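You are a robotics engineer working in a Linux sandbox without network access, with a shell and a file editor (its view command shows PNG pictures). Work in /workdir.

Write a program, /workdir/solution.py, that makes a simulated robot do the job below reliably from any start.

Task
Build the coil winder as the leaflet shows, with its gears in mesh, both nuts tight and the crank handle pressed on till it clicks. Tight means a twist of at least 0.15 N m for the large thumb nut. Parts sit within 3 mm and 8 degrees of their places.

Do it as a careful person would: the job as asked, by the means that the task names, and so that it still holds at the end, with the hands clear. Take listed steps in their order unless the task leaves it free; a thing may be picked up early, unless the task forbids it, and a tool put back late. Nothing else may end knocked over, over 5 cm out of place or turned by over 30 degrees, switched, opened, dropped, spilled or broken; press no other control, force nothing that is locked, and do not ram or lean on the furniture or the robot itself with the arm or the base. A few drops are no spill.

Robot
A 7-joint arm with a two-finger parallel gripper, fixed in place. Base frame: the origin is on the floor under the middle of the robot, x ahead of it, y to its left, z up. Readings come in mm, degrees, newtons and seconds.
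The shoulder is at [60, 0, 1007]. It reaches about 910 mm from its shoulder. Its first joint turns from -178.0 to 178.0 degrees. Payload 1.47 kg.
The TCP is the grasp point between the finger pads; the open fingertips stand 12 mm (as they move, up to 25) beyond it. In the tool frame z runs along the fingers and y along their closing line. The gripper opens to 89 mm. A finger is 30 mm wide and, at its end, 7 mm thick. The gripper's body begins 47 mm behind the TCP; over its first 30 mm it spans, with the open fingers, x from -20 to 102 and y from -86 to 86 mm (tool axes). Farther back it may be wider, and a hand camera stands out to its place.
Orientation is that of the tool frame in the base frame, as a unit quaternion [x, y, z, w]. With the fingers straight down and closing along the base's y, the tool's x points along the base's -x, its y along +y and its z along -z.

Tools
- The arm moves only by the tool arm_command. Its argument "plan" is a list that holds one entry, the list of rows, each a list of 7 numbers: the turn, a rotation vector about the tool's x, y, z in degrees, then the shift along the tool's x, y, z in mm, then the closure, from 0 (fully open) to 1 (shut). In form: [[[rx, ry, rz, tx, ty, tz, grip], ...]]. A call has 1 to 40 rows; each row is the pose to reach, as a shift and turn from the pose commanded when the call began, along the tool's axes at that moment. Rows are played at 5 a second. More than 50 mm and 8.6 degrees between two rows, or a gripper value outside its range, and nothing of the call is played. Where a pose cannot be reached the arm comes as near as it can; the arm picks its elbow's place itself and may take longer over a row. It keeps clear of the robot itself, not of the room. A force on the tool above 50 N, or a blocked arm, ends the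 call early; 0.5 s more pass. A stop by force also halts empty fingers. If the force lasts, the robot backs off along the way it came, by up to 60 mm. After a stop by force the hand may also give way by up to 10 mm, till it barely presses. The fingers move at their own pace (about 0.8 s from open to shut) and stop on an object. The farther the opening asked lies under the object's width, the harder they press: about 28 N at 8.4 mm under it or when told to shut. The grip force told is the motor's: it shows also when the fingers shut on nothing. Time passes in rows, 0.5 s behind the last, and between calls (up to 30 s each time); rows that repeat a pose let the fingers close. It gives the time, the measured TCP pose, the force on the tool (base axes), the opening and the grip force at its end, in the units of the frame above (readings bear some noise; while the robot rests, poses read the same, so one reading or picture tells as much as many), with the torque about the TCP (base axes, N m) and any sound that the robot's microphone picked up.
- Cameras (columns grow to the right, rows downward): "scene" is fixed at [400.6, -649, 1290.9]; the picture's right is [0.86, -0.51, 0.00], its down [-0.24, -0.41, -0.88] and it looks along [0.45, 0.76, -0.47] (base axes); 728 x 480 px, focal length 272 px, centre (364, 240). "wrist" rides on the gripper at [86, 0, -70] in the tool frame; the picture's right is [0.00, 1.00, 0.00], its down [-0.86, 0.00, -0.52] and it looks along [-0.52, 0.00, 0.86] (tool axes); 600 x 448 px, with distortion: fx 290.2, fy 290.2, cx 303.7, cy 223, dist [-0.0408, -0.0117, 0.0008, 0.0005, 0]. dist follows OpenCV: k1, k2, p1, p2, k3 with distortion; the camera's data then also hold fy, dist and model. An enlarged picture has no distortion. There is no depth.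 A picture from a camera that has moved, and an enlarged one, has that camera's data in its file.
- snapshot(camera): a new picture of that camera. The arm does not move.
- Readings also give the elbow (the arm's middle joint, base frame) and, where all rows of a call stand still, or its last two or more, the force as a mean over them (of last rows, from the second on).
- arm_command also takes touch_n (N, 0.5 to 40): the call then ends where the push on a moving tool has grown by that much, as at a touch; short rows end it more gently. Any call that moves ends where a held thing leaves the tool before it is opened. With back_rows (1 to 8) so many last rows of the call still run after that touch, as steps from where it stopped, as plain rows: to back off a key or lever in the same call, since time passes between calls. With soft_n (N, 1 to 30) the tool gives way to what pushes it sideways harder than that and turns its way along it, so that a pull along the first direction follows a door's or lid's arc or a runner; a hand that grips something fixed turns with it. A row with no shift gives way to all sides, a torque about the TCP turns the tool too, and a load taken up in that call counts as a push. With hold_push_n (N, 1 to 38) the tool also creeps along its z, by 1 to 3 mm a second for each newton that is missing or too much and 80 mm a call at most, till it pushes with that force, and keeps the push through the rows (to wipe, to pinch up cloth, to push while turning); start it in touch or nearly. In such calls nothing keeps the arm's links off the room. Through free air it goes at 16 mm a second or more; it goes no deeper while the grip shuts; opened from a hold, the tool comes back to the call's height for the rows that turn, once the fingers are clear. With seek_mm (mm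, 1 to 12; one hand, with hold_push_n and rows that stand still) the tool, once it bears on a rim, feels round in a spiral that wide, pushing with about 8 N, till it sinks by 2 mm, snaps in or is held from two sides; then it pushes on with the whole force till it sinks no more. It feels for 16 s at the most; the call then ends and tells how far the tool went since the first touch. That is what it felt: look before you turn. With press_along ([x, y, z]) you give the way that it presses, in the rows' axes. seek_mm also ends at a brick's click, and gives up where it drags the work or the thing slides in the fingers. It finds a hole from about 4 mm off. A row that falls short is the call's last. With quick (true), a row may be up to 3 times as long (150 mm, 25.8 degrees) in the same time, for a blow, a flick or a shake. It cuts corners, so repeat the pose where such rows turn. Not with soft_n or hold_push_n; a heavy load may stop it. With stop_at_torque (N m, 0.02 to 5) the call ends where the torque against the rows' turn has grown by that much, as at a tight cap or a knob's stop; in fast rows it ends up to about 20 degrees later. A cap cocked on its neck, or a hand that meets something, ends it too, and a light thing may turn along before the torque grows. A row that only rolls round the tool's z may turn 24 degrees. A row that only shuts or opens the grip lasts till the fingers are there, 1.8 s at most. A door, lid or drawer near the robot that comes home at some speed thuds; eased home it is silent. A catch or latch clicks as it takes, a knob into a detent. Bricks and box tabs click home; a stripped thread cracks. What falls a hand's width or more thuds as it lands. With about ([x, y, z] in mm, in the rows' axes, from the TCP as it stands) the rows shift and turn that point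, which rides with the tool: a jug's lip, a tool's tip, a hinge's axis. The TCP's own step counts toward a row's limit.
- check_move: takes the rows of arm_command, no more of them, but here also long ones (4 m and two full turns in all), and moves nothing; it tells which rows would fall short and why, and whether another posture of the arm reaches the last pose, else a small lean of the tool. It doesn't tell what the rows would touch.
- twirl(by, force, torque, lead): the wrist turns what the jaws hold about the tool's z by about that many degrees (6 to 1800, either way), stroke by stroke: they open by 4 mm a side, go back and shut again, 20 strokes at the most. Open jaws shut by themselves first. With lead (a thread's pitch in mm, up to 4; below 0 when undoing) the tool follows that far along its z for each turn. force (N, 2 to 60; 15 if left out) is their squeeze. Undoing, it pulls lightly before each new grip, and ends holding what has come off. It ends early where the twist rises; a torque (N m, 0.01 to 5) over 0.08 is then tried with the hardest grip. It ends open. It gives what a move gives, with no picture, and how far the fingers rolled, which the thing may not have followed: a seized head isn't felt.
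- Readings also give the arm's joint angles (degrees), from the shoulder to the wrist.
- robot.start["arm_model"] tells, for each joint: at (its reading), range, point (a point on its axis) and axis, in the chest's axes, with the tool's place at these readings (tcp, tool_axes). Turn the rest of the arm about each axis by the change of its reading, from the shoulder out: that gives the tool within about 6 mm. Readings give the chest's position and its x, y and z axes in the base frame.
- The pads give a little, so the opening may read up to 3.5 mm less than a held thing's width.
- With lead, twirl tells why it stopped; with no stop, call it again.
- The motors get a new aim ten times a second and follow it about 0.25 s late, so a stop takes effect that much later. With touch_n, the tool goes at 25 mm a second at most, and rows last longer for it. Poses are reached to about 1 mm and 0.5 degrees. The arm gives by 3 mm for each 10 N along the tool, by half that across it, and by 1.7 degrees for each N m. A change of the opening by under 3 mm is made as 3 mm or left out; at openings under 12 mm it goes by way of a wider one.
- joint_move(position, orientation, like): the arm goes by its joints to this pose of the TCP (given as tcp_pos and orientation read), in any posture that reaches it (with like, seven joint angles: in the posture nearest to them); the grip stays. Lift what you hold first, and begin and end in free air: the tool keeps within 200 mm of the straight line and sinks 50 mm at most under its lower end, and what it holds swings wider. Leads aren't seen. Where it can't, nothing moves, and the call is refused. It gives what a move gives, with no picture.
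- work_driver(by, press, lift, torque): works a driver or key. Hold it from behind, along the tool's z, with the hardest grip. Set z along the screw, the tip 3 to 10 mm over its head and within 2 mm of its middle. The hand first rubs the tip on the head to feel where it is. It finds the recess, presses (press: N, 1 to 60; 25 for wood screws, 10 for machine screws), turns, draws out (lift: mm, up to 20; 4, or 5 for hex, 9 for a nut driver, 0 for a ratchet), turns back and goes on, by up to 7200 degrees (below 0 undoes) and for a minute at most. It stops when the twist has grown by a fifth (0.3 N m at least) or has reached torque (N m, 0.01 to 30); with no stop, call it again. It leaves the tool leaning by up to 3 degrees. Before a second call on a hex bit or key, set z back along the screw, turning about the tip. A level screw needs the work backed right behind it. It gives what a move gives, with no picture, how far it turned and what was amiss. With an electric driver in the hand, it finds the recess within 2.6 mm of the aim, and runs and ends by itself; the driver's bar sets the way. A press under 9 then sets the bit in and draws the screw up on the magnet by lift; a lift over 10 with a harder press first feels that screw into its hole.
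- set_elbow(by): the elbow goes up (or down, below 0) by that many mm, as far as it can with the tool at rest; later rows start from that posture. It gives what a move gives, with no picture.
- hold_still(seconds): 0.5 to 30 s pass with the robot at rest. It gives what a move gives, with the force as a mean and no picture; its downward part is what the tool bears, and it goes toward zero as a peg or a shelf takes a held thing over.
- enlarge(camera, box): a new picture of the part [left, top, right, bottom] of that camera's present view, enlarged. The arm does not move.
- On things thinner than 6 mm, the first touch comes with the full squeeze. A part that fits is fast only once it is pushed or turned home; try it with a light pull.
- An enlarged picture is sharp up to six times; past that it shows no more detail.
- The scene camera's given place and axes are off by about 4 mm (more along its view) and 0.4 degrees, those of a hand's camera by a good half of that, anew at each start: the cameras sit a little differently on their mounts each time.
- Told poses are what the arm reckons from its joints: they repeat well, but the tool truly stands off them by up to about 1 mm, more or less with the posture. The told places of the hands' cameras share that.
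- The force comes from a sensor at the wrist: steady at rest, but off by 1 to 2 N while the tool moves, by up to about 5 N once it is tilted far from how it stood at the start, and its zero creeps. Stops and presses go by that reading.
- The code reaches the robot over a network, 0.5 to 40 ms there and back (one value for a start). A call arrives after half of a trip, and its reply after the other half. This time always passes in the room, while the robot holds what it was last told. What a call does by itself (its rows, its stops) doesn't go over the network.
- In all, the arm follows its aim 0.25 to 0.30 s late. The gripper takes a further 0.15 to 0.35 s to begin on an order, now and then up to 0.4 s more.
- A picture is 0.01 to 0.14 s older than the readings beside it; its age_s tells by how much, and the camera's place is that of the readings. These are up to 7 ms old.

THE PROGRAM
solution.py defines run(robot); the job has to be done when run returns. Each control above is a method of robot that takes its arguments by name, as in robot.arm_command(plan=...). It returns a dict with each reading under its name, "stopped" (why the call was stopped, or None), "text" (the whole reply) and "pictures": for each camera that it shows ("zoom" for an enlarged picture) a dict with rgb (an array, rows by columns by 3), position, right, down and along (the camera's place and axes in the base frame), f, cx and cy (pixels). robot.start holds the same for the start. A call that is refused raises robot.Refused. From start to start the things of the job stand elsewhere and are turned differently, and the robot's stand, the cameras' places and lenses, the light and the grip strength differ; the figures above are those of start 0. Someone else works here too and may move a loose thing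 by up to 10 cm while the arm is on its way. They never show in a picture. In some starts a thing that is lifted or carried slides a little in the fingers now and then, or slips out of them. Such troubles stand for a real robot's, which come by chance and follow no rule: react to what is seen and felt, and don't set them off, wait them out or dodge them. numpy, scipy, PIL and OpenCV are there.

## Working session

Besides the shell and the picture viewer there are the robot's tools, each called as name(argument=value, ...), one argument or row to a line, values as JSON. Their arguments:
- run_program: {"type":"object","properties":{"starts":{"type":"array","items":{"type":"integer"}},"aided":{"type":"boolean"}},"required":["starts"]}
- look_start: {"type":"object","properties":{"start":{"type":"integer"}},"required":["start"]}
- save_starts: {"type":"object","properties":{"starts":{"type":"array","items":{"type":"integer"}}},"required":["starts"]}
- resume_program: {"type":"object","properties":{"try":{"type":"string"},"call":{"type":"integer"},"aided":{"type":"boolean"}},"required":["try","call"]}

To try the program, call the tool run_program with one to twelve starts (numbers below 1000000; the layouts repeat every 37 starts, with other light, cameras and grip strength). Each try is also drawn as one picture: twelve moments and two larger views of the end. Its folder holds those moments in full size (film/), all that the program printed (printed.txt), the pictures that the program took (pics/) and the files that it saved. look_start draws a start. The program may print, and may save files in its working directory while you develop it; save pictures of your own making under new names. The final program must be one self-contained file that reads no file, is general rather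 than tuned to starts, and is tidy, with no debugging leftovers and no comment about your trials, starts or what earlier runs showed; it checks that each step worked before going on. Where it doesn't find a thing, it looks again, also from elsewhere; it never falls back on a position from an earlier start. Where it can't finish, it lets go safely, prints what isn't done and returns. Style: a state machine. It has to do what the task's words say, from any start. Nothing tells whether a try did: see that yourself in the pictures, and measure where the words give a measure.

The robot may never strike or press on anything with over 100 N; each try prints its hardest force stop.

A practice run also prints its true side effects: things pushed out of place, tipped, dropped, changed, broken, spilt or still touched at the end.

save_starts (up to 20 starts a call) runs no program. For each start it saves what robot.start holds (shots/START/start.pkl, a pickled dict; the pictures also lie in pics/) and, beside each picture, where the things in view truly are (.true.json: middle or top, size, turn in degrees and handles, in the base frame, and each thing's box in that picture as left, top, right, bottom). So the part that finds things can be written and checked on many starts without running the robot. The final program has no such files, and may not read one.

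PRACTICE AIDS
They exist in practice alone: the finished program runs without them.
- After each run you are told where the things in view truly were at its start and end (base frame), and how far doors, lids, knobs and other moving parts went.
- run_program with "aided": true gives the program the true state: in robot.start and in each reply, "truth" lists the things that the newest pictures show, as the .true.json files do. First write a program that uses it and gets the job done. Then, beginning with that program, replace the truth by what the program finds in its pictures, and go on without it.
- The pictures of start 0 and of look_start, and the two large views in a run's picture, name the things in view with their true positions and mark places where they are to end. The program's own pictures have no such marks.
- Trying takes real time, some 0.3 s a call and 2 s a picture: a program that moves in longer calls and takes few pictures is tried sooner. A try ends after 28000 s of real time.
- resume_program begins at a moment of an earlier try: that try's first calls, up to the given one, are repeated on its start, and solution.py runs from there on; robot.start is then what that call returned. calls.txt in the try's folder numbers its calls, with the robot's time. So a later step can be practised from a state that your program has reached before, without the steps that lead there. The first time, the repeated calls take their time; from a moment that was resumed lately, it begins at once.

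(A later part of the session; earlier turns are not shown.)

```bash
cd /workdir && wc -l src/*.py && cat dev/build.sh && cat src/60_job.py
```

```text
    9 src/00_head.py
   99 src/10_geometry.py
  115 src/20_shapes.py
  205 src/25_parts.py
  155 src/30_vision.py
  125 src/35_finding.py
  161 src/37_fitting.py
  170 src/40_room.py
  213 src/45_grasps.py
  139 src/50_arm.py
  516 src/60_job.py
 1907 total
#!/bin/bash
# build.sh [extra.py ...]: concatenates src into solution.py (extras are appended and may override run)
cd /workdir
python3 - "$@" <<'P'
import sys,glob
fs=sorted(glob.glob('src/*.py'))+sys.argv[1:]
parts=[open(f).read().strip('\n') for f in fs]
open('solution.py','w').write('\n\n\n'.join(parts)+'\n')
P
python3 -m py_compile solution.py && wc -l solution.py
# ---------------------------------------------------------------- the job

SURVEY = ((470, -10, 15), (470, 35, 15), (470, 80, 15), (660, 88, 20), (660, 58, 20), (660, 25, 20), (660, -10, 20))
MOST_SETBACKS, MOST_PICKS, MOST_SURVEYS = 9, 8, 3  # for each step
SEATED = 1.4  # how far over its seat a part may seem to be when it bears on it


def survey_pose(radius, azimuth, lean):
    return hand_at(SHOULDER + radius * direction(azimuth) + 38 * UP, 0, lean)


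class Job:
    """A state machine: each state is a method that returns the next one, or None at the end."""

    def __init__(self, robot):
        self.robot, self.arm, self.room = robot, Arm(robot), Room()
        self.base_lost = False
        self.begin(STEPS[0])

    def begin(self, step):
        self.step = step
        self.part = None  # the pose in which the step's part was found
        self.grasp = None
        self.held = None  # the part's pose in the tool frame
        self.seat = None  # the pose that the part is to have
        self.hold = None  # the tool's pose on the part, once that has been over its place
        self.tight = False
        self.rejected = []  # where patches proved not to be the part
        self.setbacks = self.picks = self.surveys = self.attempts = 0

    def advance(self, state):
        try:
            return state()
        except (Setback, self.robot.Refused) as trouble:
            print(f'setback: {trouble}'[:90])
            say(f'SETBACK {trouble}')
            self.setbacks += 1
            if state in (self.give_up, self.retire):
                return self.retire if state == self.give_up else None
            return self.recover if self.setbacks <= MOST_SETBACKS else self.give_up

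    # ------------------------------------------------------------ moving

    @property
    def kind(self):
        return self.step.kind

    def outline(self):
        """Points of the hand and of what it holds, in the tool frame."""
        points = hand_points(round(self.arm.opening))[0]
        return points if self.held is None else np.r_[points, apply(self.held, self.kind.hull)]

    def stand_high(self):
        """Takes the arm up, and into its usual posture."""
        arm, room = self.arm, self.room
        high = shifted(arm.tool, (1090 - arm.tool[2, 3]) * UP)
        arm.move(room.cleared(high, self.outline(), 0) if room.wall else high)
        arm.jump(shifted(survey_pose(*SURVEY[0]), 45 * UP), (-10, 0, 0, 110, 0, 55, 0))

    def go(self, goal):
        """Travels over the things on the bench to goal."""
        if self.arm.flipped:
            self.stand_high()
        self.arm.follow(*self.room.route(self.arm.aim, goal, self.outline()))
        self.arm.lift_elbow()

    def handiest(self, poses, costs):
        """The one of these poses at which the held part is best put down."""
        costs = costs + self.room.cost(poses @ inverse(self.held), self.grasp.opening - 5)
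        if not np.isfinite(costs.min()):
            self.attempts += 3
            raise Setback(f'there is no way to put down the {self.kind.name} as it is held')
        return poses[costs.argmin()]

    def any_rests(self):
        """Poses in which the held part, as it is, may be put on the bench, and their costs."""
        part = self.arm.tool @ self.held
        spots = free_spots(self.room, self.kind, self.kind.middle(part))
        if not spots:
            raise Setback('there is no free spot on the bench')
        return (np.concatenate([rests_at(self.kind, spot, part[:3, :3]) for spot, _ in spots]),
                np.repeat([cost for _, cost in spots], len(YAWS)))

    def put_down(self, rests):
        """Lowers the held part until it rests on the bench, lets go and rises."""
        arm, rest = self.arm, self.handiest(*rests)
        self.go(shifted(rest @ inverse(self.held), HOVER * UP))
        self.measure_held()
        tool = rest @ inverse(self.held)
        if not arm.feel(shifted(tool, 7 * UP), 6, 5.0):
            arm.feel(shifted(tool, -7 * UP), 2, 0.8)
        if arm.tool[2, 3] > tool[2, 3] + 2.5:
            arm.feel(shifted(tool, -7 * UP), 5, 0.8)
        arm.open_to(self.grasp.opening)
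        self.held = None
        arm.rise(HOVER)

    def vantage(self, point):
        """A tool pose from which the camera has a good look at a point on the bench."""
        kind = self.kind
        grasp = direct_grasp(self.room, self.step, upright(point + 12 * UP * (kind is PLATE)))
        if grasp.cost < 12:
            return shifted(grasp.tool, HOVER * UP)
        holds = [standing_hold(kind, lean, kind.floor) for lean in (0, 15, 30, 45)]
        tools = np.concatenate([around(point + HOVER * UP, YAWS) @ hold for hold in holds])
        costs = self.room.cost(tools, round(kind.width + PLAY)) + (hand_angles(tools)[1] / 20) ** 2
        return self.room.cleared(tools[costs.argmin()], self.outline(), self.room.ceiling())

    def lookout(self, seat):
        """A tool pose near seat from which the held part does not hide its place."""
        room, step, tool = self.room, self.step, seat @ inverse(self.held)
        probes = apply(seat, list(itertools.product((-12, 0, 12), (-12, 0, 12), (0, step.tip - step.seat))))
        raised = shifted(tool, (room.ceiling() - seat[2, 3]) * UP)
        eye, back, options = MOUNT[:3, 3], inverse(self.held), [(99.0, raised)]
        for reach, angle in itertools.product((25, 40, 55, 70), range(0, 360, 30)):
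            T = shifted(raised, reach * direction(angle))
            if stretch(T) < LONGEST + 4 and room.wall_clearance(apply(T, self.outline())).min() > 10:
                local = apply(inverse(T), probes)
                hidden = finger_shape(round(self.arm.opening)).hides(local, eye, 1.0)
                hidden |= step.kind.shape.hides(apply(back, local), apply(back, eye), 1.0)
                local = apply(inverse(MOUNT), local)
                hidden |= (np.abs(local[:, :2] / local[:, 2:]) > (0.95, 0.7)).any(1)
                options.append((10 * hidden.mean() + apart(apply(T, eye), seat[:3, 3]) / 80 + reach / 100, T))
        return min(options, key=lambda option: option[0])[1]

    # ------------------------------------------------------------ looking

    def load(self):
        return [] if self.held is None else [(self.kind.shape, self.arm.tool @ self.held)]

    def glance(self):
        """Looks at the bench, and renews the patches that are in good view; returns the view and its patches."""
        room, view = self.room, self.arm.view()
        others = room.things() + self.load()

        def in_view(blob):
            rim = blob.centre + np.array([(blob.length / 2 + 8) * direction(a) for a in range(0, 360, 45)])
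            near = apart(blob.centre, view.eye) < 1.3 * (view.eye[2] - BENCH_Z)
            return near and view.inside(view.project(rim)).all() and view.unhidden(rim, others).all()

        seen = find_blobs(view, room.wall, others)
        room.blobs = merge_blobs([blob for blob in room.blobs if not in_view(blob)] + seen)
        return view, seen

    def candidates(self, blobs):
        """Those of the patches that may be the step's part, the likeliest first."""
        kind = self.kind

        def unlikeness(blob):
            return 2 * abs(math.log(blob.area / kind.area)) + apart(blob.centre, self.room.base[:3, 3]) / 400

        return sorted((blob for blob in blobs if blob.colour == kind.colour and 0.2 < blob.area / kind.area < 2.5
                       and all(apart(blob.centre, place) > 15 for place in self.rejected)), key=unlikeness)

    def measure_loose(self, view, blob, place):
        """Measures the step's part near place on the bench, where view shows the patch blob."""
        kind, others = self.kind, self.room.things()
        if kind is PLATE:
            return fit_plate(view, blob, others)
        close = self.arm.zoom(place + kind.height / 2 * UP, kind.spots[0][1] + 8)
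        fits = [fit_standing([close], kind, upright(place), others, slides(10, 0.8), 1.0)]
        if kind.plain:
            fits += [fit_fallen(close, kind, place, tilt, others) for tilt in kind.tilts
                     if fits[0].quality < 0.8 or tilt == 180]
        elif fits[0].quality < 0.6:
            fits += [fit_silhouette(view, kind, blob, place, tilt, others) for tilt in kind.tilts]
        return max(fits, key=lambda fit: fit.quality)

    def edges_known(self):
        """Whether the part can be measured by its edges: how a fallen one is turned about its axis is not known."""
        return not self.kind.period or tilt_of(self.part) < 20

    def measure_held(self):
        if self.edges_known():
            views = self.arm.zooms(self.kind, self.arm.tool @ self.held)
            fit = fit_held(views, self.kind, views[0].tool @ self.held)
            if fit.quality < self.kind.good:
                self.attempts += 1
                raise Setback(f'the {self.kind.name} is not seen between the fingers')
            self.held = inverse(views[0].tool) @ fit.T

    def seen_on_base(self, fit, name):
        if fit.quality < 0.45:
            self.base_lost = True
            raise Setback(f'the {name} is not seen where it was')
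        return fit.T

    def track_base(self):
        """Measures the base anew, since it stands loose."""
        room = self.room
        room.base = self.seen_on_base(fit_assembly(self.arm.view(), room.assembly(), room.base, self.load(), 8, 3), 'base')

    def measure_pins(self):
        """Measures the pins or studs that the held part is to go on."""
        room, step = self.room, self.step
        places = (-STUD, 0, STUD) if step.kind is PLATE else (step.x,)
< truncated lines 255-256 >
...rs = room.things()[1:] + self.load()
        T = search(views, BASE, [room.base], others, 0.5, *slides(3, 0.5))
        fit = refine(views, BASE, T, (1, 1, 0.2, 0.01, 0.01, 0.3 if step.kind is PLATE else 0.05), others, FINE)
        T = self.seen_on_base(fit, f'place of the {step.kind.name}')
        room.base = upright(T[:3, 3], yaw_of(T))

    def measure_mate(self):
        """Measures how the part's mate is turned and, if that carries it, where it is."""
        room, mate = self.room, self.step.mate
        kind, known, carries = mate.kind, room.fitted[mate], mate.x == self.step.x
        radius = 20 if carries and kind is not WHEEL else 34
        view = self.arm.zoom(apply(room.base @ known, (0, 0, kind.height - 6)), radius)
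        fit = fit_standing([view], kind, room.base @ known, room.things(mate) + self.load(), slides(2, 0.5), 0.2)
        T = self.seen_on_base(fit, kind.name)
        if carries:
            room.base = shifted(room.base, (T[:3, 3] - apply(room.base, known[:3, 3])) * (1, 1, 0))
        room.fitted[mate] = upright(known[:3, 3], yaw_of(inverse(room.base) @ T))

    def over_seat(self):
        """How far the held part is above its seat."""
        return (self.arm.tool @ self.held)[2, 3] - self.seat[2, 3]

    # ------------------------------------------------------------ states: finding and fetching

    def survey(self):
        """Looks over the whole bench from high up, from other places each time."""
        arm, room = self.arm, self.room
        arm.grip = 0.0
        self.stand_high()
        views = []
        for radius, azimuth, lean in SURVEY:
            arm.move(survey_pose(radius - 25 * self.surveys, azimuth + (0, 12, -12)[self.surveys % 3], lean))
            views.append(arm.view())
        self.rejected, self.surveys = [], self.surveys + 1
        room.wall = room.wall or find_wall(views)
        room.blobs = merge_blobs([blob for view in views for blob in find_blobs(view, room.wall, room.things())])
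        return self.find_base if room.base is None else self.locate

    def find_base(self):
        """Measures the base, and with it how the camera sits on the hand."""
        arm, room = self.arm, self.room
        for guess in base_guesses(room.blobs):
            middle = apply(guess, (0, 0, 20))
            tool = room.cleared(hand_at(middle + 90 * UP, 0, 0), np.array([135 * direction(a) for a in YAWS]), 0)
            over = max(0.0, stretch(tool) - LONGEST + 15)
            position = tool[:3, 3] - over * direction(heading(middle - SHOULDER))
            views = []
            for twist in (-110, 0, 110):
                self.go(hand_at(position, twist, 0))
                views.append(arm.zoom(middle, 65))
            correction, fit = calibrate(views, guess)
            if fit.quality > 0.6:
                arm.correction, room.base = correction, upright(fit.T[:3, 3], yaw_of(fit.T))
                return self.next_step
        return self.survey if self.surveys < MOST_SURVEYS else self.give_up

    def refind_base(self):
        """Looks for the base from high up, after it has been moved."""
        arm, room = self.arm, self.room
        middle = room.base[:3, 3]
        tool = hand_at(middle + 220 * UP - (80 + 10 * self.setbacks) * direction(heading(middle - SHOULDER)), 0, 20)
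        self.go(room.cleared(tool, self.outline(), 0))
        room.base = self.seen_on_base(fit_assembly(arm.view(), room.assembly(), room.base, self.load(), 120, 40), 'base')
        self.base_lost = False
        return self.recover

    def next_step(self):
        left = [step for step in STEPS if step not in self.room.fitted]
        if not left:
            print('the coil winder is built')
            return self.retire
        self.begin(left[0])
        return self.locate

    def locate(self):
        """Goes over the likeliest patch and measures the part there."""
        arm, room, kind = self.arm, self.room, self.kind
        blobs = self.candidates(room.loose())
        if not blobs:
            return self.survey if self.surveys < MOST_SURVEYS else self.give_up
        expected = blobs[0]
        arm.grip = 1 - (kind.width + PLAY) / FULL_OPENING
        self.go(self.vantage(expected.centre))
        view, seen = self.glance()
        blob = min(self.candidates(seen), key=lambda b: apart(b.centre, expected.centre), default=None)
        if blob is not None and apart(blob.centre, expected.centre) < 30:
            if blob.doubt > 2 and kind is PLATE:
                blob = expected
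            fit = self.measure_loose(view, blob, (blob if blob.doubt < 2 else expected).centre)
            if fit.quality > max(kind.good, 0.45):
                self.part = fit.T
                return self.pick
        self.rejected.append(expected.centre)
        return self.locate

    def pick(self):
        """Takes the part and lifts it."""
        arm, room, kind = self.arm, self.room, self.kind
        self.picks, self.attempts = self.picks + 1, 0
        if self.picks > MOST_PICKS:
            return self.give_up
        grasp = self.grasp = choose_grasp(room, self.step, self.part)
        if grasp.tool is None:
            self.rejected.append(self.part[:3, 3])
            raise Setback(f'there is no way to take the {kind.name}')
        say('grasp', round(grasp.cost, 1), hand_angles(grasp.tool), grasp.rests is not None, tilt_of(self.part))
        arm.grip = 1 - grasp.opening / FULL_OPENING
        self.go(shifted(grasp.tool, HOVER * UP))
        if arm.feel(grasp.tool, 6, 5.0):
            room.snags.append(grasp.tool)
            raise Setback(f'the fingers met something on their way to the {kind.name}')
        arm.settle(grasp.tool)
        held = inverse(arm.tool) @ self.part
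        if self.edges_known():
            views = arm.zooms(kind, self.part)
            slant = 2 if tilt_of(self.part) > 1 else 0.01
            fit = refine(views, kind.shape, self.part, (1, 1, 1, slant, slant, 2 if kind.period else slant), (), FINE)
            if fit.quality < 0.7 * kind.good:
                raise Setback(f'the {kind.name} is no longer there')
            held = inverse(views[0].tool) @ fit.T
        arm.shut()
        if not -4.5 < arm.opening - grasp.width < 2:
            raise Setback(f'the fingers did not close on the {kind.name}')
        self.held = shifted(held, (0, -kind.middle(held)[1], 0))
        room.blobs = [b for b in room.blobs if b.colour != kind.colour or b.distance(kind.middle(self.part)) > 3]
        arm.rise(HOVER)
        self.measure_held()
        return self.aim if grasp.rests is None else self.set_down

    def set_down(self):
        """Puts the part on a free spot, to take it anew."""
        self.put_down(self.grasp.rests)
        self.glance()
        return self.locate

    # ------------------------------------------------------------ states: fitting

    def aim(self):
        """Brings the part to just over its place."""
        arm, room, step = self.arm, self.room, self.step
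        seat = self.handiest(*room.seats(step))
        if step.kind is NUT:
            tools, cost = stroke(room, seat[:3, 3], inverse(self.held))
            seat = tools[0] @ self.held if np.isfinite(cost) else seat
        self.seat, self.hold = seat, inverse(self.held)
        self.go(self.lookout(seat))
        self.measure_held()
        self.track_base()
        if not step.mate or step.mate.x != step.x:
            self.measure_pins()
        if step.mate:
            self.measure_mate()
        self.seat = room.seat_like(step, seat)
        tool = self.seat @ inverse(self.held)
        arm.move(shifted(tool, (arm.aim[2, 3] - tool[2, 3]) * UP), shifted(tool, (step.tip - step.seat + 7) * UP))
        self.measure_held()
        self.hold = inverse(self.held)
        arm.settle(shifted(self.seat @ self.hold, (step.tip - step.seat + 2) * UP))
        return self.insert

    def insert(self):
        """Lowers the part onto its seat; a nut as far as its thread, the handle as far as it goes lightly."""
        arm = self.arm
        slack = {NUT: 6.2, HANDLE: 5.0}.get(self.kind, SEATED)
        arm.clicked = False
        self.attempts += 1
        for tries, newtons in enumerate((4.5, 11, 11, 14)):
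            if tries > 1:
                arm.seek(10, 2)
            arm.feel(shifted(arm.aim, -(self.over_seat() + 1 + newtons / 3) * UP), newtons, 1.5 if tries == 0 else 1.0)
            say('left', self.over_seat())
            if self.over_seat() > slack:
                self.measure_held()
            if self.over_seat() < slack:
                return self.screw if self.kind is NUT else self.release
        raise Setback(f'the {self.kind.name} stops {self.over_seat():.1f} mm over its seat')

    def screw(self):
        """Runs the nut down its stud, stroke by stroke, until it is tight."""
        arm, turned, height = self.arm, 0.0, 1.0
        tools = stroke(self.room, self.seat[:3, 3], self.hold)[0]
        if len(tools) < 5:
            raise Setback('there is no room to turn the nut')

        def reached():
            return int(np.argmax([np.trace(T[:3, :3].T @ arm.tool[:3, :3]) for T in tools]))

        if self.held is None:
            self.go(shifted(tools[0], 45 * UP))
            arm.feel(shifted(tools[0], height * UP), 6, 3.0)
            arm.shut()
        else:
            height = self.over_seat() - 0.5
        while turned < 9 * 360:
            first = reached()
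            sinking = np.linspace(height, height - 7.5 * (len(tools) - first) / 360 - 0.4, len(tools) - first)
            arm.play([shifted(T, z * UP) for T, z in zip(tools[first:], sinking)], stop_at_torque=0.12)
            turned += max(7.5 * (reached() - first), 60)
            arm.open_to(release_opening(NUT))
            self.held, height = None, 1.0
            arm.play([shifted(T, height * UP) for T in [*tools[reached()::-3], tools[0], tools[0]]], quick=True)
            if self.tighten(7.5 * (len(tools) - 1)):
                return self.release
        raise Setback('the nut does not come tight')

    def tighten(self, sweep):
        """Grips the nut and turns it in small steps while it resists; returns whether it bore the twist wanted."""
        arm, zero, twists = self.arm, self.arm.twist, []
        arm.shut()
        if arm.opening < NUT.width - 5:
            raise Setback('the nut is not between the fingers')
        while len(twists) < 3 or max(twists[-3:]) > 0.05 and len(twists) < min(sweep, 100) // 3:
            arm.play([spun(arm.aim, -3.0, self.seat[:3, 3])])
            twists.append(arm.twist - zero)
            if twists[-1] > 0.235:
                break
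        say('twists', np.array(twists))
        self.tight = max(twists) > 0.18
        return self.tight

    def release(self):
        self.arm.open_to(release_opening(self.kind))
        self.held = None
        self.arm.rise(45)
        return self.check

    def check(self):
        """Looks whether the part is at its place, and how high."""
        arm, room, step, kind = self.arm, self.room, self.step, self.kind
        room.fitted.pop(step, None)
        self.track_base()
        if kind is HANDLE:
            self.measure_mate()
        seat = self.seat = room.seat_like(step, self.seat)
        depth = step.tip - step.seat
        sweeps = *slides(1.5, 0.75), slide(UP, depth / 2 + 1, 0.8)
        views = arm.zooms(kind, seat)
        fit = fit_standing(views, kind, shifted(seat, depth / 2 * UP), room.things(), sweeps, 1.5)
        over = fit.T[2, 3] - seat[2, 3]
        say('over', over)
        if fit.quality < kind.good:
            self.hold = None
            raise Setback(f'the {kind.name} is not seen at its place')
        if kind is NUT and not self.tight and over < 5.5:
            return self.screw
        if over > (5.5 if kind is HANDLE else 2.6):
            self.part = upright(fit.T[:3, 3], yaw_of(fit.T))
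            return self.pick
        room.fitted[step] = upright(apply(inverse(room.base), seat[:3, 3]), yaw_of(inverse(room.base) @ fit.T))
        return self.press if kind is HANDLE and not arm.clicked else self.next_step

    def press(self):
        """Presses on the handle with the shut fingertips, harder and harder until it clicks."""
        arm, tool = self.arm, pressing_pose(self.room, apply(self.seat, (0, 0, HANDLE.height)))
        arm.grip = 1.0
        self.go(shifted(tool, 22 * UP))
        zero, pushed = arm.force[2], np.zeros(3)
        if not arm.feel(shifted(tool, -9 * UP), 4, 1.5):
            raise Setback('the handle is not felt on its pin')
        while not arm.clicked and arm.force[2] - zero < 47 and pushed[2] > -70:
            step = np.r_[tool[:2, 3] - arm.tool[:2, 3], -3.5]
            if arm.play([shifted(arm.aim, step * k / 4) for k in (1, 2, 3, 4, 4)]):
                break
            pushed += step
            say('press', arm.force, arm.tool[:3, 3] - tool[:3, 3])
        arm.move(shifted(arm.aim, -pushed), shifted(arm.aim, 35 * UP - pushed), mm=15.0)
        if not arm.clicked:
            raise Setback('the handle does not click')
        arm.open_to(release_opening(HANDLE))
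        return self.check

    # ------------------------------------------------------------ states: when things go wrong, and the end

    def recover(self):
        """Backs off after a setback, and decides how to go on."""
        arm, room = self.arm, self.room
        if self.held is not None and arm.opening < self.grasp.width - 6:
            self.held = None
        if self.held is None:
            arm.open_to(max(arm.opening, self.grasp.opening - 5 if self.grasp else 0))
        arm.rise(max(0.0, room.ceiling() - apply(arm.tool, self.outline())[:, 2].min()))
        if room.base is None:
            return self.survey
        if self.base_lost:
            return self.refind_base
        if self.held is not None:
            if self.attempts >= 3:
                self.grasp.rests, self.hold = self.any_rests(), None
            return self.aim if self.grasp.rests is None else self.set_down
        self.robot.hold_still(seconds=2)
        self.glance()
        if self.hold is None:
            return self.locate
        self.go(shifted(room.seat_like(self.step, self.seat) @ self.hold, 45 * UP))
        return self.check

    def give_up(self):
        """Says what is left undone, and puts down what is held."""
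        print('not done:', '; '.join(step.name for step in STEPS[STEPS.index(self.step):]))
        if self.held is not None:
            self.put_down(self.any_rests())
        return self.retire

    def retire(self):
        """Takes the hand well clear of the work."""
        arm = self.arm
        arm.open_to(arm.opening + 6)
        self.held = None
        arm.rise(30)
        goal = survey_pose(470, heading(arm.tool[:3, 3] - SHOULDER), 0)
        if self.room.wall:
            self.go(goal)


def run(robot):
    job = Job(robot)
    state = job.survey
    while state:
        state = job.advance(state)
```

```bash
cd /workdir && cat src/00_head.py src/10_geometry.py src/20_shapes.py src/25_parts.py
```

```text
"""Builds the coil winder of the leaflet."""
import functools
import itertools
import math

import cv2
import numpy as np
from scipy.optimize import least_squares
from scipy.spatial.transform import Rotation
# ---------------------------------------------------------------- poses (4 x 4, mm)

UP = np.array([0.0, 0.0, 1.0])


def pose(rotation=None, position=(0.0, 0.0, 0.0)):
    T = np.eye(4)
    if rotation is not None:
        T[:3, :3] = rotation
    T[:3, 3] = position
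    return T


def turn(axis, degrees):
    """Rotation matrix about 'x', 'y' or 'z'."""
    c, s = math.cos(math.radians(degrees)), math.sin(math.radians(degrees))
    return np.array({'x': [[1, 0, 0], [0, c, -s], [0, s, c]],
                     'y': [[c, 0, s], [0, 1, 0], [-s, 0, c]],
                     'z': [[c, -s, 0], [s, c, 0], [0, 0, 1]]}[axis], float)


def upright(position, yaw=0.0):
    return pose(turn('z', yaw), position)


def inverse(T):
    return pose(T[:3, :3].T, -T[:3, :3].T @ T[:3, 3])


def apply(T, points):
    return np.asarray(points, float) @ T[:3, :3].T + T[:3, 3]


def shifted(T, offset):
    """T moved by an offset in the base frame."""
    return pose(T[:3, :3], T[:3, 3] + offset)


def rotation_of(vector):
    return cv2.Rodrigues(np.asarray(vector, float))[0]


def swung(T, axis, degrees, centre):
    """T turned about the axis through centre."""
    R = rotation_of(math.radians(degrees) * axis)
    return pose(R @ T[:3, :3], centre + R @ (T[:3, 3] - centre))


def spun(T, degrees, centre):
    return swung(T, UP, degrees, centre)


def vector_of(rotation):
    return Rotation.from_matrix(rotation).as_rotvec()


def nudged(T, step):
    """T shifted by step[:3] and turned about its origin by step[3:] (radians, base axes)."""
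    return pose(rotation_of(step[3:]) @ T[:3, :3], T[:3, 3] + step[:3])


def difference(A, B):
    """The step that nudges B onto A."""
    return np.r_[A[:3, 3] - B[:3, 3], vector_of(A[:3, :3] @ B[:3, :3].T)]


def heading(vector):
    return math.degrees(math.atan2(vector[1], vector[0]))


def direction(degrees):
    return turn('z', degrees)[:, 0]


def yaw_of(T):
    return heading(T[:3, 0])


def tilt_of(T):
    return math.degrees(math.acos(np.clip(T[2, 2], -1.0, 1.0)))


def wrap(degrees, period=360.0):
    return (degrees + period / 2) % period - period / 2


def apart(a, b):
    """Horizontal distance between two points."""
    return math.hypot(a[0] - b[0], a[1] - b[1])


def toppled(yaw, tilt):
    """The rotation of a thing whose top has fallen by tilt towards yaw."""
    return turn('z', yaw) @ turn('y', tilt)


def hand_rotation(yaw, lean=0.0):
    """Fingers down with the camera towards `yaw`; `lean` swings the fingertips to the camera's side."""
    return turn('z', yaw) @ turn('x', 180) @ turn('y', lean)
# ---------------------------------------------------------------- shapes


class Shape:
    """A rigid thing as the camera sees it: sharp edges, round walls and the solids that hide them."""

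    def __init__(self):
        self.points = np.zeros((0, 3))
        self.tangents = np.zeros((0, 3))
        self.walls = []
        self.cylinders = []
        self.boxes = []

    def _add(self, points, tangents):
        self.points = np.r_[self.points, points]
        self.tangents = np.r_[self.tangents, tangents]
        return self

    def ring(self, radius, z, count=40, x=0.0, y=0.0):
        a = np.arange(count) * 2 * np.pi / count
        return self._add(np.c_[x + radius * np.cos(a), y + radius * np.sin(a), np.full(count, z)],
                         np.c_[-np.sin(a), np.cos(a), np.zeros(count)])

    def line(self, start, end, count, margin=0.15):
        start, end = np.array(start, float), np.array(end, float)
        along = np.linspace(margin, 1 - margin, count)[:, None] if count > 1 else np.array([[0.5]])
        tangent = (end - start) / np.linalg.norm(end - start)
        return self._add(start + along * (end - start), np.tile(tangent, (count, 1)))

    def hexagon(self, across_flats, z, down_to=None):
        """A hexagon with a corner on the x axis, and its upright edges as far as down_to."""
        corners = [direction(60 * k) * across_flats / math.sqrt(3) for k in range(7)]
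        for a, b in zip(corners, corners[1:]):
            self.line(a + z * UP, b + z * UP, 8)
            if down_to is not None:
                self.line(a + z * UP, a + down_to * UP, 5)
        return self

    def rectangle(self, half_x, half_y, z, count=50):
        for side in (-1, 1):
            self.line((-half_x, side * half_y, z), (half_x, side * half_y, z), count, 0.03)
            self.line((side * half_x, -half_y, z), (side * half_x, half_y, z), count * 2 // 5, 0.08)
        return self

    def teeth(self, count, first, z, flank):
        """The flanks of a gear with a tooth at the angle `first`; flank lists (radius, half thickness)."""
        for k, side in itertools.product(range(count), (-1, 1)):
            corners = [turn('z', first + 360 * k / count) @ (r, side * half, z) for r, half in flank]
            for a, b in zip(corners, corners[1:]):
                self.line(a, b, 1)
        return self

    def cylinder(self, radius, z0, z1, x=0.0, y=0.0, outline=True):
        self.cylinders.append((x, y, radius, z0, z1))
        if outline:
            self.walls.append((x, y, radius, z0, z1))
        return self

    def box(self, low, high):
        self.boxes.append((np.array(low, float), np.array(high, float)))
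        return self

    def include(self, other, offset):
        """Adds another shape, shifted by offset."""
        def moved(x, y, radius, z0, z1):
            return x + offset[0], y + offset[1], radius, z0 + offset[2], z1 + offset[2]

        self.walls += [moved(*wall) for wall in other.walls]
        self.cylinders += [moved(*cylinder) for cylinder in other.cylinders]
        self.boxes += [(low + offset, high + offset) for low, high in other.boxes]
        return self._add(other.points + offset, other.tangents)

    def edges(self, eye):
        """Edge points and their tangents, with the outlines of the round walls as seen from eye."""
        points, tangents = [self.points], [self.tangents]
        for x, y, radius, z0, z1 in self.walls:
            distance = math.hypot(eye[0] - x, eye[1] - y)
            if distance < 1.5 * radius:
                continue
            z = np.linspace(z0 + 0.5, z1 - 0.5, 14 if z1 - z0 > 5.5 else 3)
            for side in (-1, 1):
                a = math.atan2(eye[1] - y, eye[0] - x) + side * math.acos(radius / distance)
                rim = [x + radius * math.cos(a), y + radius * math.sin(a)]
                points.append(np.c_[np.tile(rim, (len(z), 1)), z])
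                tangents.append(np.tile(UP, (len(z), 1)))
        return np.concatenate(points), np.concatenate(tangents)

    def hides(self, points, eye, grow):
        """Which points the solids, grown by `grow`, hide from eye (all in the shape's frame)."""
        ray = eye - points
        ray[np.abs(ray) < 1e-9] = 1e-9
        hidden = np.zeros(len(points), bool)
        for x, y, radius, z0, z1 in self.cylinders:
            a, b = (z0 - grow - points[:, 2]) / ray[:, 2], (z1 + grow - points[:, 2]) / ray[:, 2]
            near, far = np.maximum(np.minimum(a, b), 0), np.minimum(np.maximum(a, b), 1)
            offset, flat = points[:, :2] - (x, y), ray[:, :2]
            closest = np.clip(-(offset * flat).sum(1) / (flat * flat).sum(1), near, far)
            miss = np.linalg.norm(offset + closest[:, None] * flat, axis=1)
            hidden |= (near < far) & (miss < radius + grow)
        for low, high in self.boxes:
            a, b = (low - grow - points) / ray, (high + grow - points) / ray
            hidden |= np.maximum(np.minimum(a, b).max(1), 0) < np.minimum(np.maximum(a, b).min(1), 1)
        return hidden

    def clearances(self, points):
        """For each solid, carried down to the ground, how far the points are outside it."""
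        def outside(beside, above):
            return np.hypot(np.maximum(beside, 0), np.maximum(above, 0)) + np.minimum(np.maximum(beside, above), 0)

        x, y, z = np.moveaxis(points, -1, 0)
        for centre_x, centre_y, radius, _, top in self.cylinders:
            yield outside(np.hypot(x - centre_x, y - centre_y) - radius, z - top)
        for low, high in self.boxes:
            yield outside(np.maximum(np.maximum(low[0] - x, x - high[0]), np.maximum(low[1] - y, y - high[1])),
                          z - high[2])
# ---------------------------------------------------------------- the kit (mm; origins at the middle of the foot)

BENCH_Z = 730.0
BENCH_DEPTH = 345.0  # from the leaflets' feet to the front edge
LEAFLET_TOP = 1000.0
AXLE = 38.43  # from one gear pin to the next
STUD = 88.1  # from the middle of the base to a stud
CRANK = 20.0  # from the middle of the wheel to its pin
BIG_FLANK = ((23.6, 1.66), (25.0, 1.66), (26.5, 1.22), (28.0, 0.6))
SMALL_FLANK = ((10.2, 1.6), (11.0, 1.7), (12.3, 1.45), (13.6, 0.6))


def base_shape():
    """The orange pin is on the -x side."""
    shape = Shape().box((-106, -45, 0), (106, 45, 12))
    for x in (-AXLE, 0.0, AXLE):
        shape.ring(14.2, 12, 48, x).ring(6.9, 13, 24, x).cylinder(3, 13, 45, x)
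        shape.ring(3, 44.8, 16, x).ring(2, 45.8, 16, x)
    for x in (-STUD, STUD):
        shape.ring(3, 12, 16, x).cylinder(3, 12, 44, x).cylinder(2.6, 44, 50.5, x, outline=False)
        shape.ring(2, 50.7, 24, x)
    return shape


def gear_shape(teeth, z, keyed):
    """A gear's upper face, with a tooth (big gears) or a gap (small ones) on the x axis.

    Without keyed, only what looks the same however it is turned.
    """
    flank, root = (BIG_FLANK, 23.5) if teeth == 26 else (SMALL_FLANK, 9.5)
    shape = Shape().cylinder(flank[-1][0], z - 10, z, outline=False)
    if not keyed:
        return shape.ring(root, z, 60).ring(flank[-1][0] - 0.6, z, 30)
    if teeth == 26:
        for k in range(6):
            shape.ring(3.5, z, 14, *(16 * direction(60 * k)[:2]))
    return shape.teeth(teeth, 0 if teeth == 26 else 15, z, flank)


def shaft_gear_shape(teeth, shoulder, keyed=True):
    top = shoulder + 12
    shape = gear_shape(teeth, 10, keyed).cylinder(8, 10, shoulder - 0.5).cylinder(6, shoulder, top, outline=False)
    shape.ring(8, 10).ring(8, shoulder - 0.6).ring(3.08, top, 32)
    return shape.hexagon(12.08, top, shoulder) if keyed else shape.ring(6.4, top, 24)


def double_gear_shape(keyed=True):
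    return gear_shape(26, 22, keyed).ring(3.08, 22, 32).cylinder(13.7, 0, 12, outline=False)


def riser_shape():
    shape = Shape().cylinder(8, 0.4, 11.6).cylinder(7.6, 0, 12, outline=False).ring(8, 11.55).ring(8, 0.2)
    return shape.ring(7.6, 12).ring(3.55, 12, 24).ring(3.55, 0, 24)


def pillar_shape():
    shape = Shape().cylinder(9, 0.4, 25.6).cylinder(8.6, 0, 26, outline=False).ring(9, 25.6, 48).ring(9, 0.4)
    return shape.ring(8.6, 26, 48).ring(3.2, 26, 24).ring(3.2, 0, 24)


def nut_shape():
    shape = Shape().ring(10.9, 13, 48).ring(3.6, 13, 24).ring(11.45, 12.5).ring(11.45, 3.3).ring(3.6, 0, 24).ring(9, 0)
    return shape.cylinder(11.45, 3.2, 12.6).cylinder(9, 0, 13, outline=False)


def plate_shape():
    shape = Shape().box((-102, -18, 0), (102, 18, 6)).rectangle(102, 18, 6).ring(3.55, 6, 24)
    for side in (-1, 1):
        shape.ring(8.55, 6, 40, side * AXLE).ring(3.55, 6, 24, side * STUD)
    return shape


def wheel_shape(keyed=True):
    shape = Shape().ring(28, 12, 60).ring(29, 11, 60).ring(29, 0.3, 60).cylinder(29, 0, 11)
    shape.cylinder(28, 11, 12, outline=False)
    if not keyed:
        return shape.ring(6.6, 12, 24)
    return shape.hexagon(12.45, 12).ring(2, 26, 20, CRANK).ring(3, 12, 16, CRANK).cylinder(3, 12, 25, CRANK)


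def bobbin_shape(keyed=True):
    shape = Shape().cylinder(12, 3, 29).ring(12, 3)
    for z in (0, 29):
        shape.ring(19, z, 48).ring(19, z + 3, 48).cylinder(19, z, z + 3)
    return shape.hexagon(12.45, 32) if keyed else shape.ring(6.6, 32, 24).ring(6.6, 0, 24)


def handle_shape():
    shape = Shape().cylinder(8, 0, 16).cylinder(9, 18, 23.8).cylinder(7.8, 16, 18, outline=False)
    return shape.cylinder(5.9, 23.8, 26.9, outline=False).ring(8, 0).ring(8, 16).ring(9, 23.8).ring(6, 26.9)


class Kind:
    """A sort of part.

    The fingers take it across `width`, with their tips `floor` above its foot. From above it makes
    a patch of this `colour` and `area`. It looks the same after a turn by `period` (0 if round).
    Fallen over, it comes to rest at one of `tilts`; with `two_ended` it may go on either way up.
    """

    def __init__(self, name, build, radius, height, width, floor, colour, area, period=0, tilts=(), two_ended=False):
        self.name, self.radius, self.height, self.width, self.floor = name, radius, height, width, floor
        self.colour, self.area, self.period, self.tilts, self.two_ended = colour, area, period, tilts, two_ended
        self.shape = build()
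        self.rough = build(keyed=False) if period and name != 'plate' else self.shape
        self.plain = two_ended or not period
        self.good = 0.35 if colour == 'black' else 0.5
        if name == 'plate':
            self.hull = np.array(list(itertools.product((-102, 102), (-18, 18), (0, height))), float)
            self.spots = [((x, 0, height), 36) for x in (-63, 63)]
        else:
            self.hull = np.array([r * direction(a) + z * UP for _, _, r, *ends in self.rough.cylinders
                                  for z in ends for a in np.arange(0, 360, 22.5)])
            self.spots = [((0, 0, height / 2), math.hypot(radius, height / 2) + 3)]

    def middle(self, T):
        return apply(T, (0, 0, self.height / 2))

    def resting(self, place, rotation):
        """The pose with this rotation in which it touches the level of place, with its middle over that."""
        x, y, _ = rotation[:, 2] * self.height / 2
        return pose(rotation, place - np.array([x, y, (self.hull @ rotation[2]).min()]))

    def reversed(self, T):
        """The pose T with the ends swapped."""
        return T @ pose(turn('x', 180), (0, 0, self.height))


ORANGE = Kind('orange gear', functools.partial(shaft_gear_shape, 26, 32.5), 28, 44.5, 16, 15, 'orange', 2650, 180,
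              tilts=(122, 90))
TEAL = Kind('teal gear', double_gear_shape, 28, 22, 55.7, 11.5, 'teal', 2650, 180, tilts=(180, 90, 40))
YELLOW = Kind('yellow gear', functools.partial(shaft_gear_shape, 12, 20.5), 13.7, 32.5, 16, 12, 'yellow', 800, 60,
              tilts=(108,))
RISER = Kind('riser', riser_shape, 8, 12, 16, 2, 'purple', 270, tilts=(90,), two_ended=True)
PILLAR = Kind('pillar', pillar_shape, 9, 26, 18, 8, 'white', 290, tilts=(90,), two_ended=True)
PLATE = Kind('plate', plate_shape, 104, 6, 36, -1, 'orange', 7700, 180, two_ended=True)
NUT = Kind('nut', nut_shape, 11.5, 13, 23, 3, 'yellow', 530, tilts=(180, 90))
WHEEL = Kind('wheel', wheel_shape, 29, 26, 58, 2, 'red', 2950, 360, tilts=(164, 90))
BOBBIN = Kind('bobbin', bobbin_shape, 19, 32, 38, 2, 'blue', 1400, 60, tilts=(90,), two_ended=True)
HANDLE = Kind('handle', handle_shape, 9, 27, 18, 7, 'black', 370, tilts=(180, 88))
BASE = base_shape()


class Step:
    """A part and its place: x along the base, the height of its seat and of the tip that it goes over.

    mate is the step whose part it has to be turned to suit.
    """

    def __init__(self, name, kind, x, seat, tip, mate=None):
        self.name, self.kind, self.x, self.seat, self.tip, self.mate = name, kind, x, seat, tip, mate


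CRANK_GEAR = Step('the orange gear on its pin', ORANGE, -AXLE, 13, 45.8)
DOUBLE_GEAR = Step('the teal gear on the middle pin', TEAL, 0, 13, 45.8, CRANK_GEAR)
SPINDLE_GEAR = Step('the yellow gear on the riser', YELLOW, AXLE, 25, 45.8, DOUBLE_GEAR)
HAND_WHEEL = Step('the wheel on the orange gear', WHEEL, -AXLE, 45.5, 57.5, CRANK_GEAR)
STEPS = [
    CRANK_GEAR,
    Step('the riser on the yellow pin', RISER, AXLE, 13, 45.8),
    DOUBLE_GEAR,
    SPINDLE_GEAR,
    Step('the pillar at the orange end', PILLAR, -STUD, 12, 50.7),
    Step('the pillar at the yellow end', PILLAR, STUD, 12, 50.7),
    Step('the top plate', PLATE, 0, 38, 57.5),
    Step('the nut at the orange end', NUT, -STUD, 44, 50.7),
    Step('the nut at the yellow end', NUT, STUD, 44, 50.7),
    HAND_WHEEL,
    Step('the bobbin on the yellow gear', BOBBIN, AXLE, 45.5, 57.5, SPINDLE_GEAR),
    Step('the handle on the wheel', HANDLE, -AXLE, 57.5, 71.5, HAND_WHEEL),
]

# ---------------------------------------------------------------- the hand

FULL_OPENING = 88.8
PLAY = 14  # how much wider than a part the fingers open to take it


def tip_reach(opening):
    """How far the fingertips stand beyond the TCP."""
    return 24.9 - 54 + math.sqrt(54 ** 2 - (opening / 2 - 10) ** 2)


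@functools.lru_cache(maxsize=None)
def finger_shape(opening):
    shape, tip, half = Shape(), tip_reach(opening), opening / 2
    for width, thickness, start, end in ((15, 7, 0, 20), (15, 14, 20, 40), (18, 30, 40, 56), (20, 46, 56, 100)):
        shape.box((-width, half, tip - end), (width, half + thickness, tip - start))
        shape.box((-width, -half - thickness, tip - end), (width, -half, tip - start))
    return shape.box((-35, -70, -110), (35, 70, -50))


@functools.lru_cache(maxsize=None)
def hand_points(opening):
    """Points on the hand's surface, and the room to leave about each."""
    tip, half = tip_reach(max(opening - PLAY, 0)), opening / 2
    fingers, body = [], []
    for side in (-1, 1):
        for back, thickness, width in ((0, 7, 15), (10, 7, 15), (20, 9, 15), (30, 14, 15), (42, 24, 18), (56, 38, 20)):
            fingers += itertools.product(np.linspace(-width, width, 5), (side * half, side * (half + thickness)),
                                         [tip - back])
        body += itertools.product((-20, 20), (0, side * (half + 42)), (-47, -77))
        body += itertools.product((40, 70, 102), (0, side * 25, side * 50), (-47, -100))
    body += [48 * direction(a) - back * UP for a in range(0, 360, 45) for back in (100, 150, 200, 250, 300)]
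    return np.array(fingers + body, float), np.r_[np.zeros(len(fingers)), np.full(len(body), 7.0)]
```

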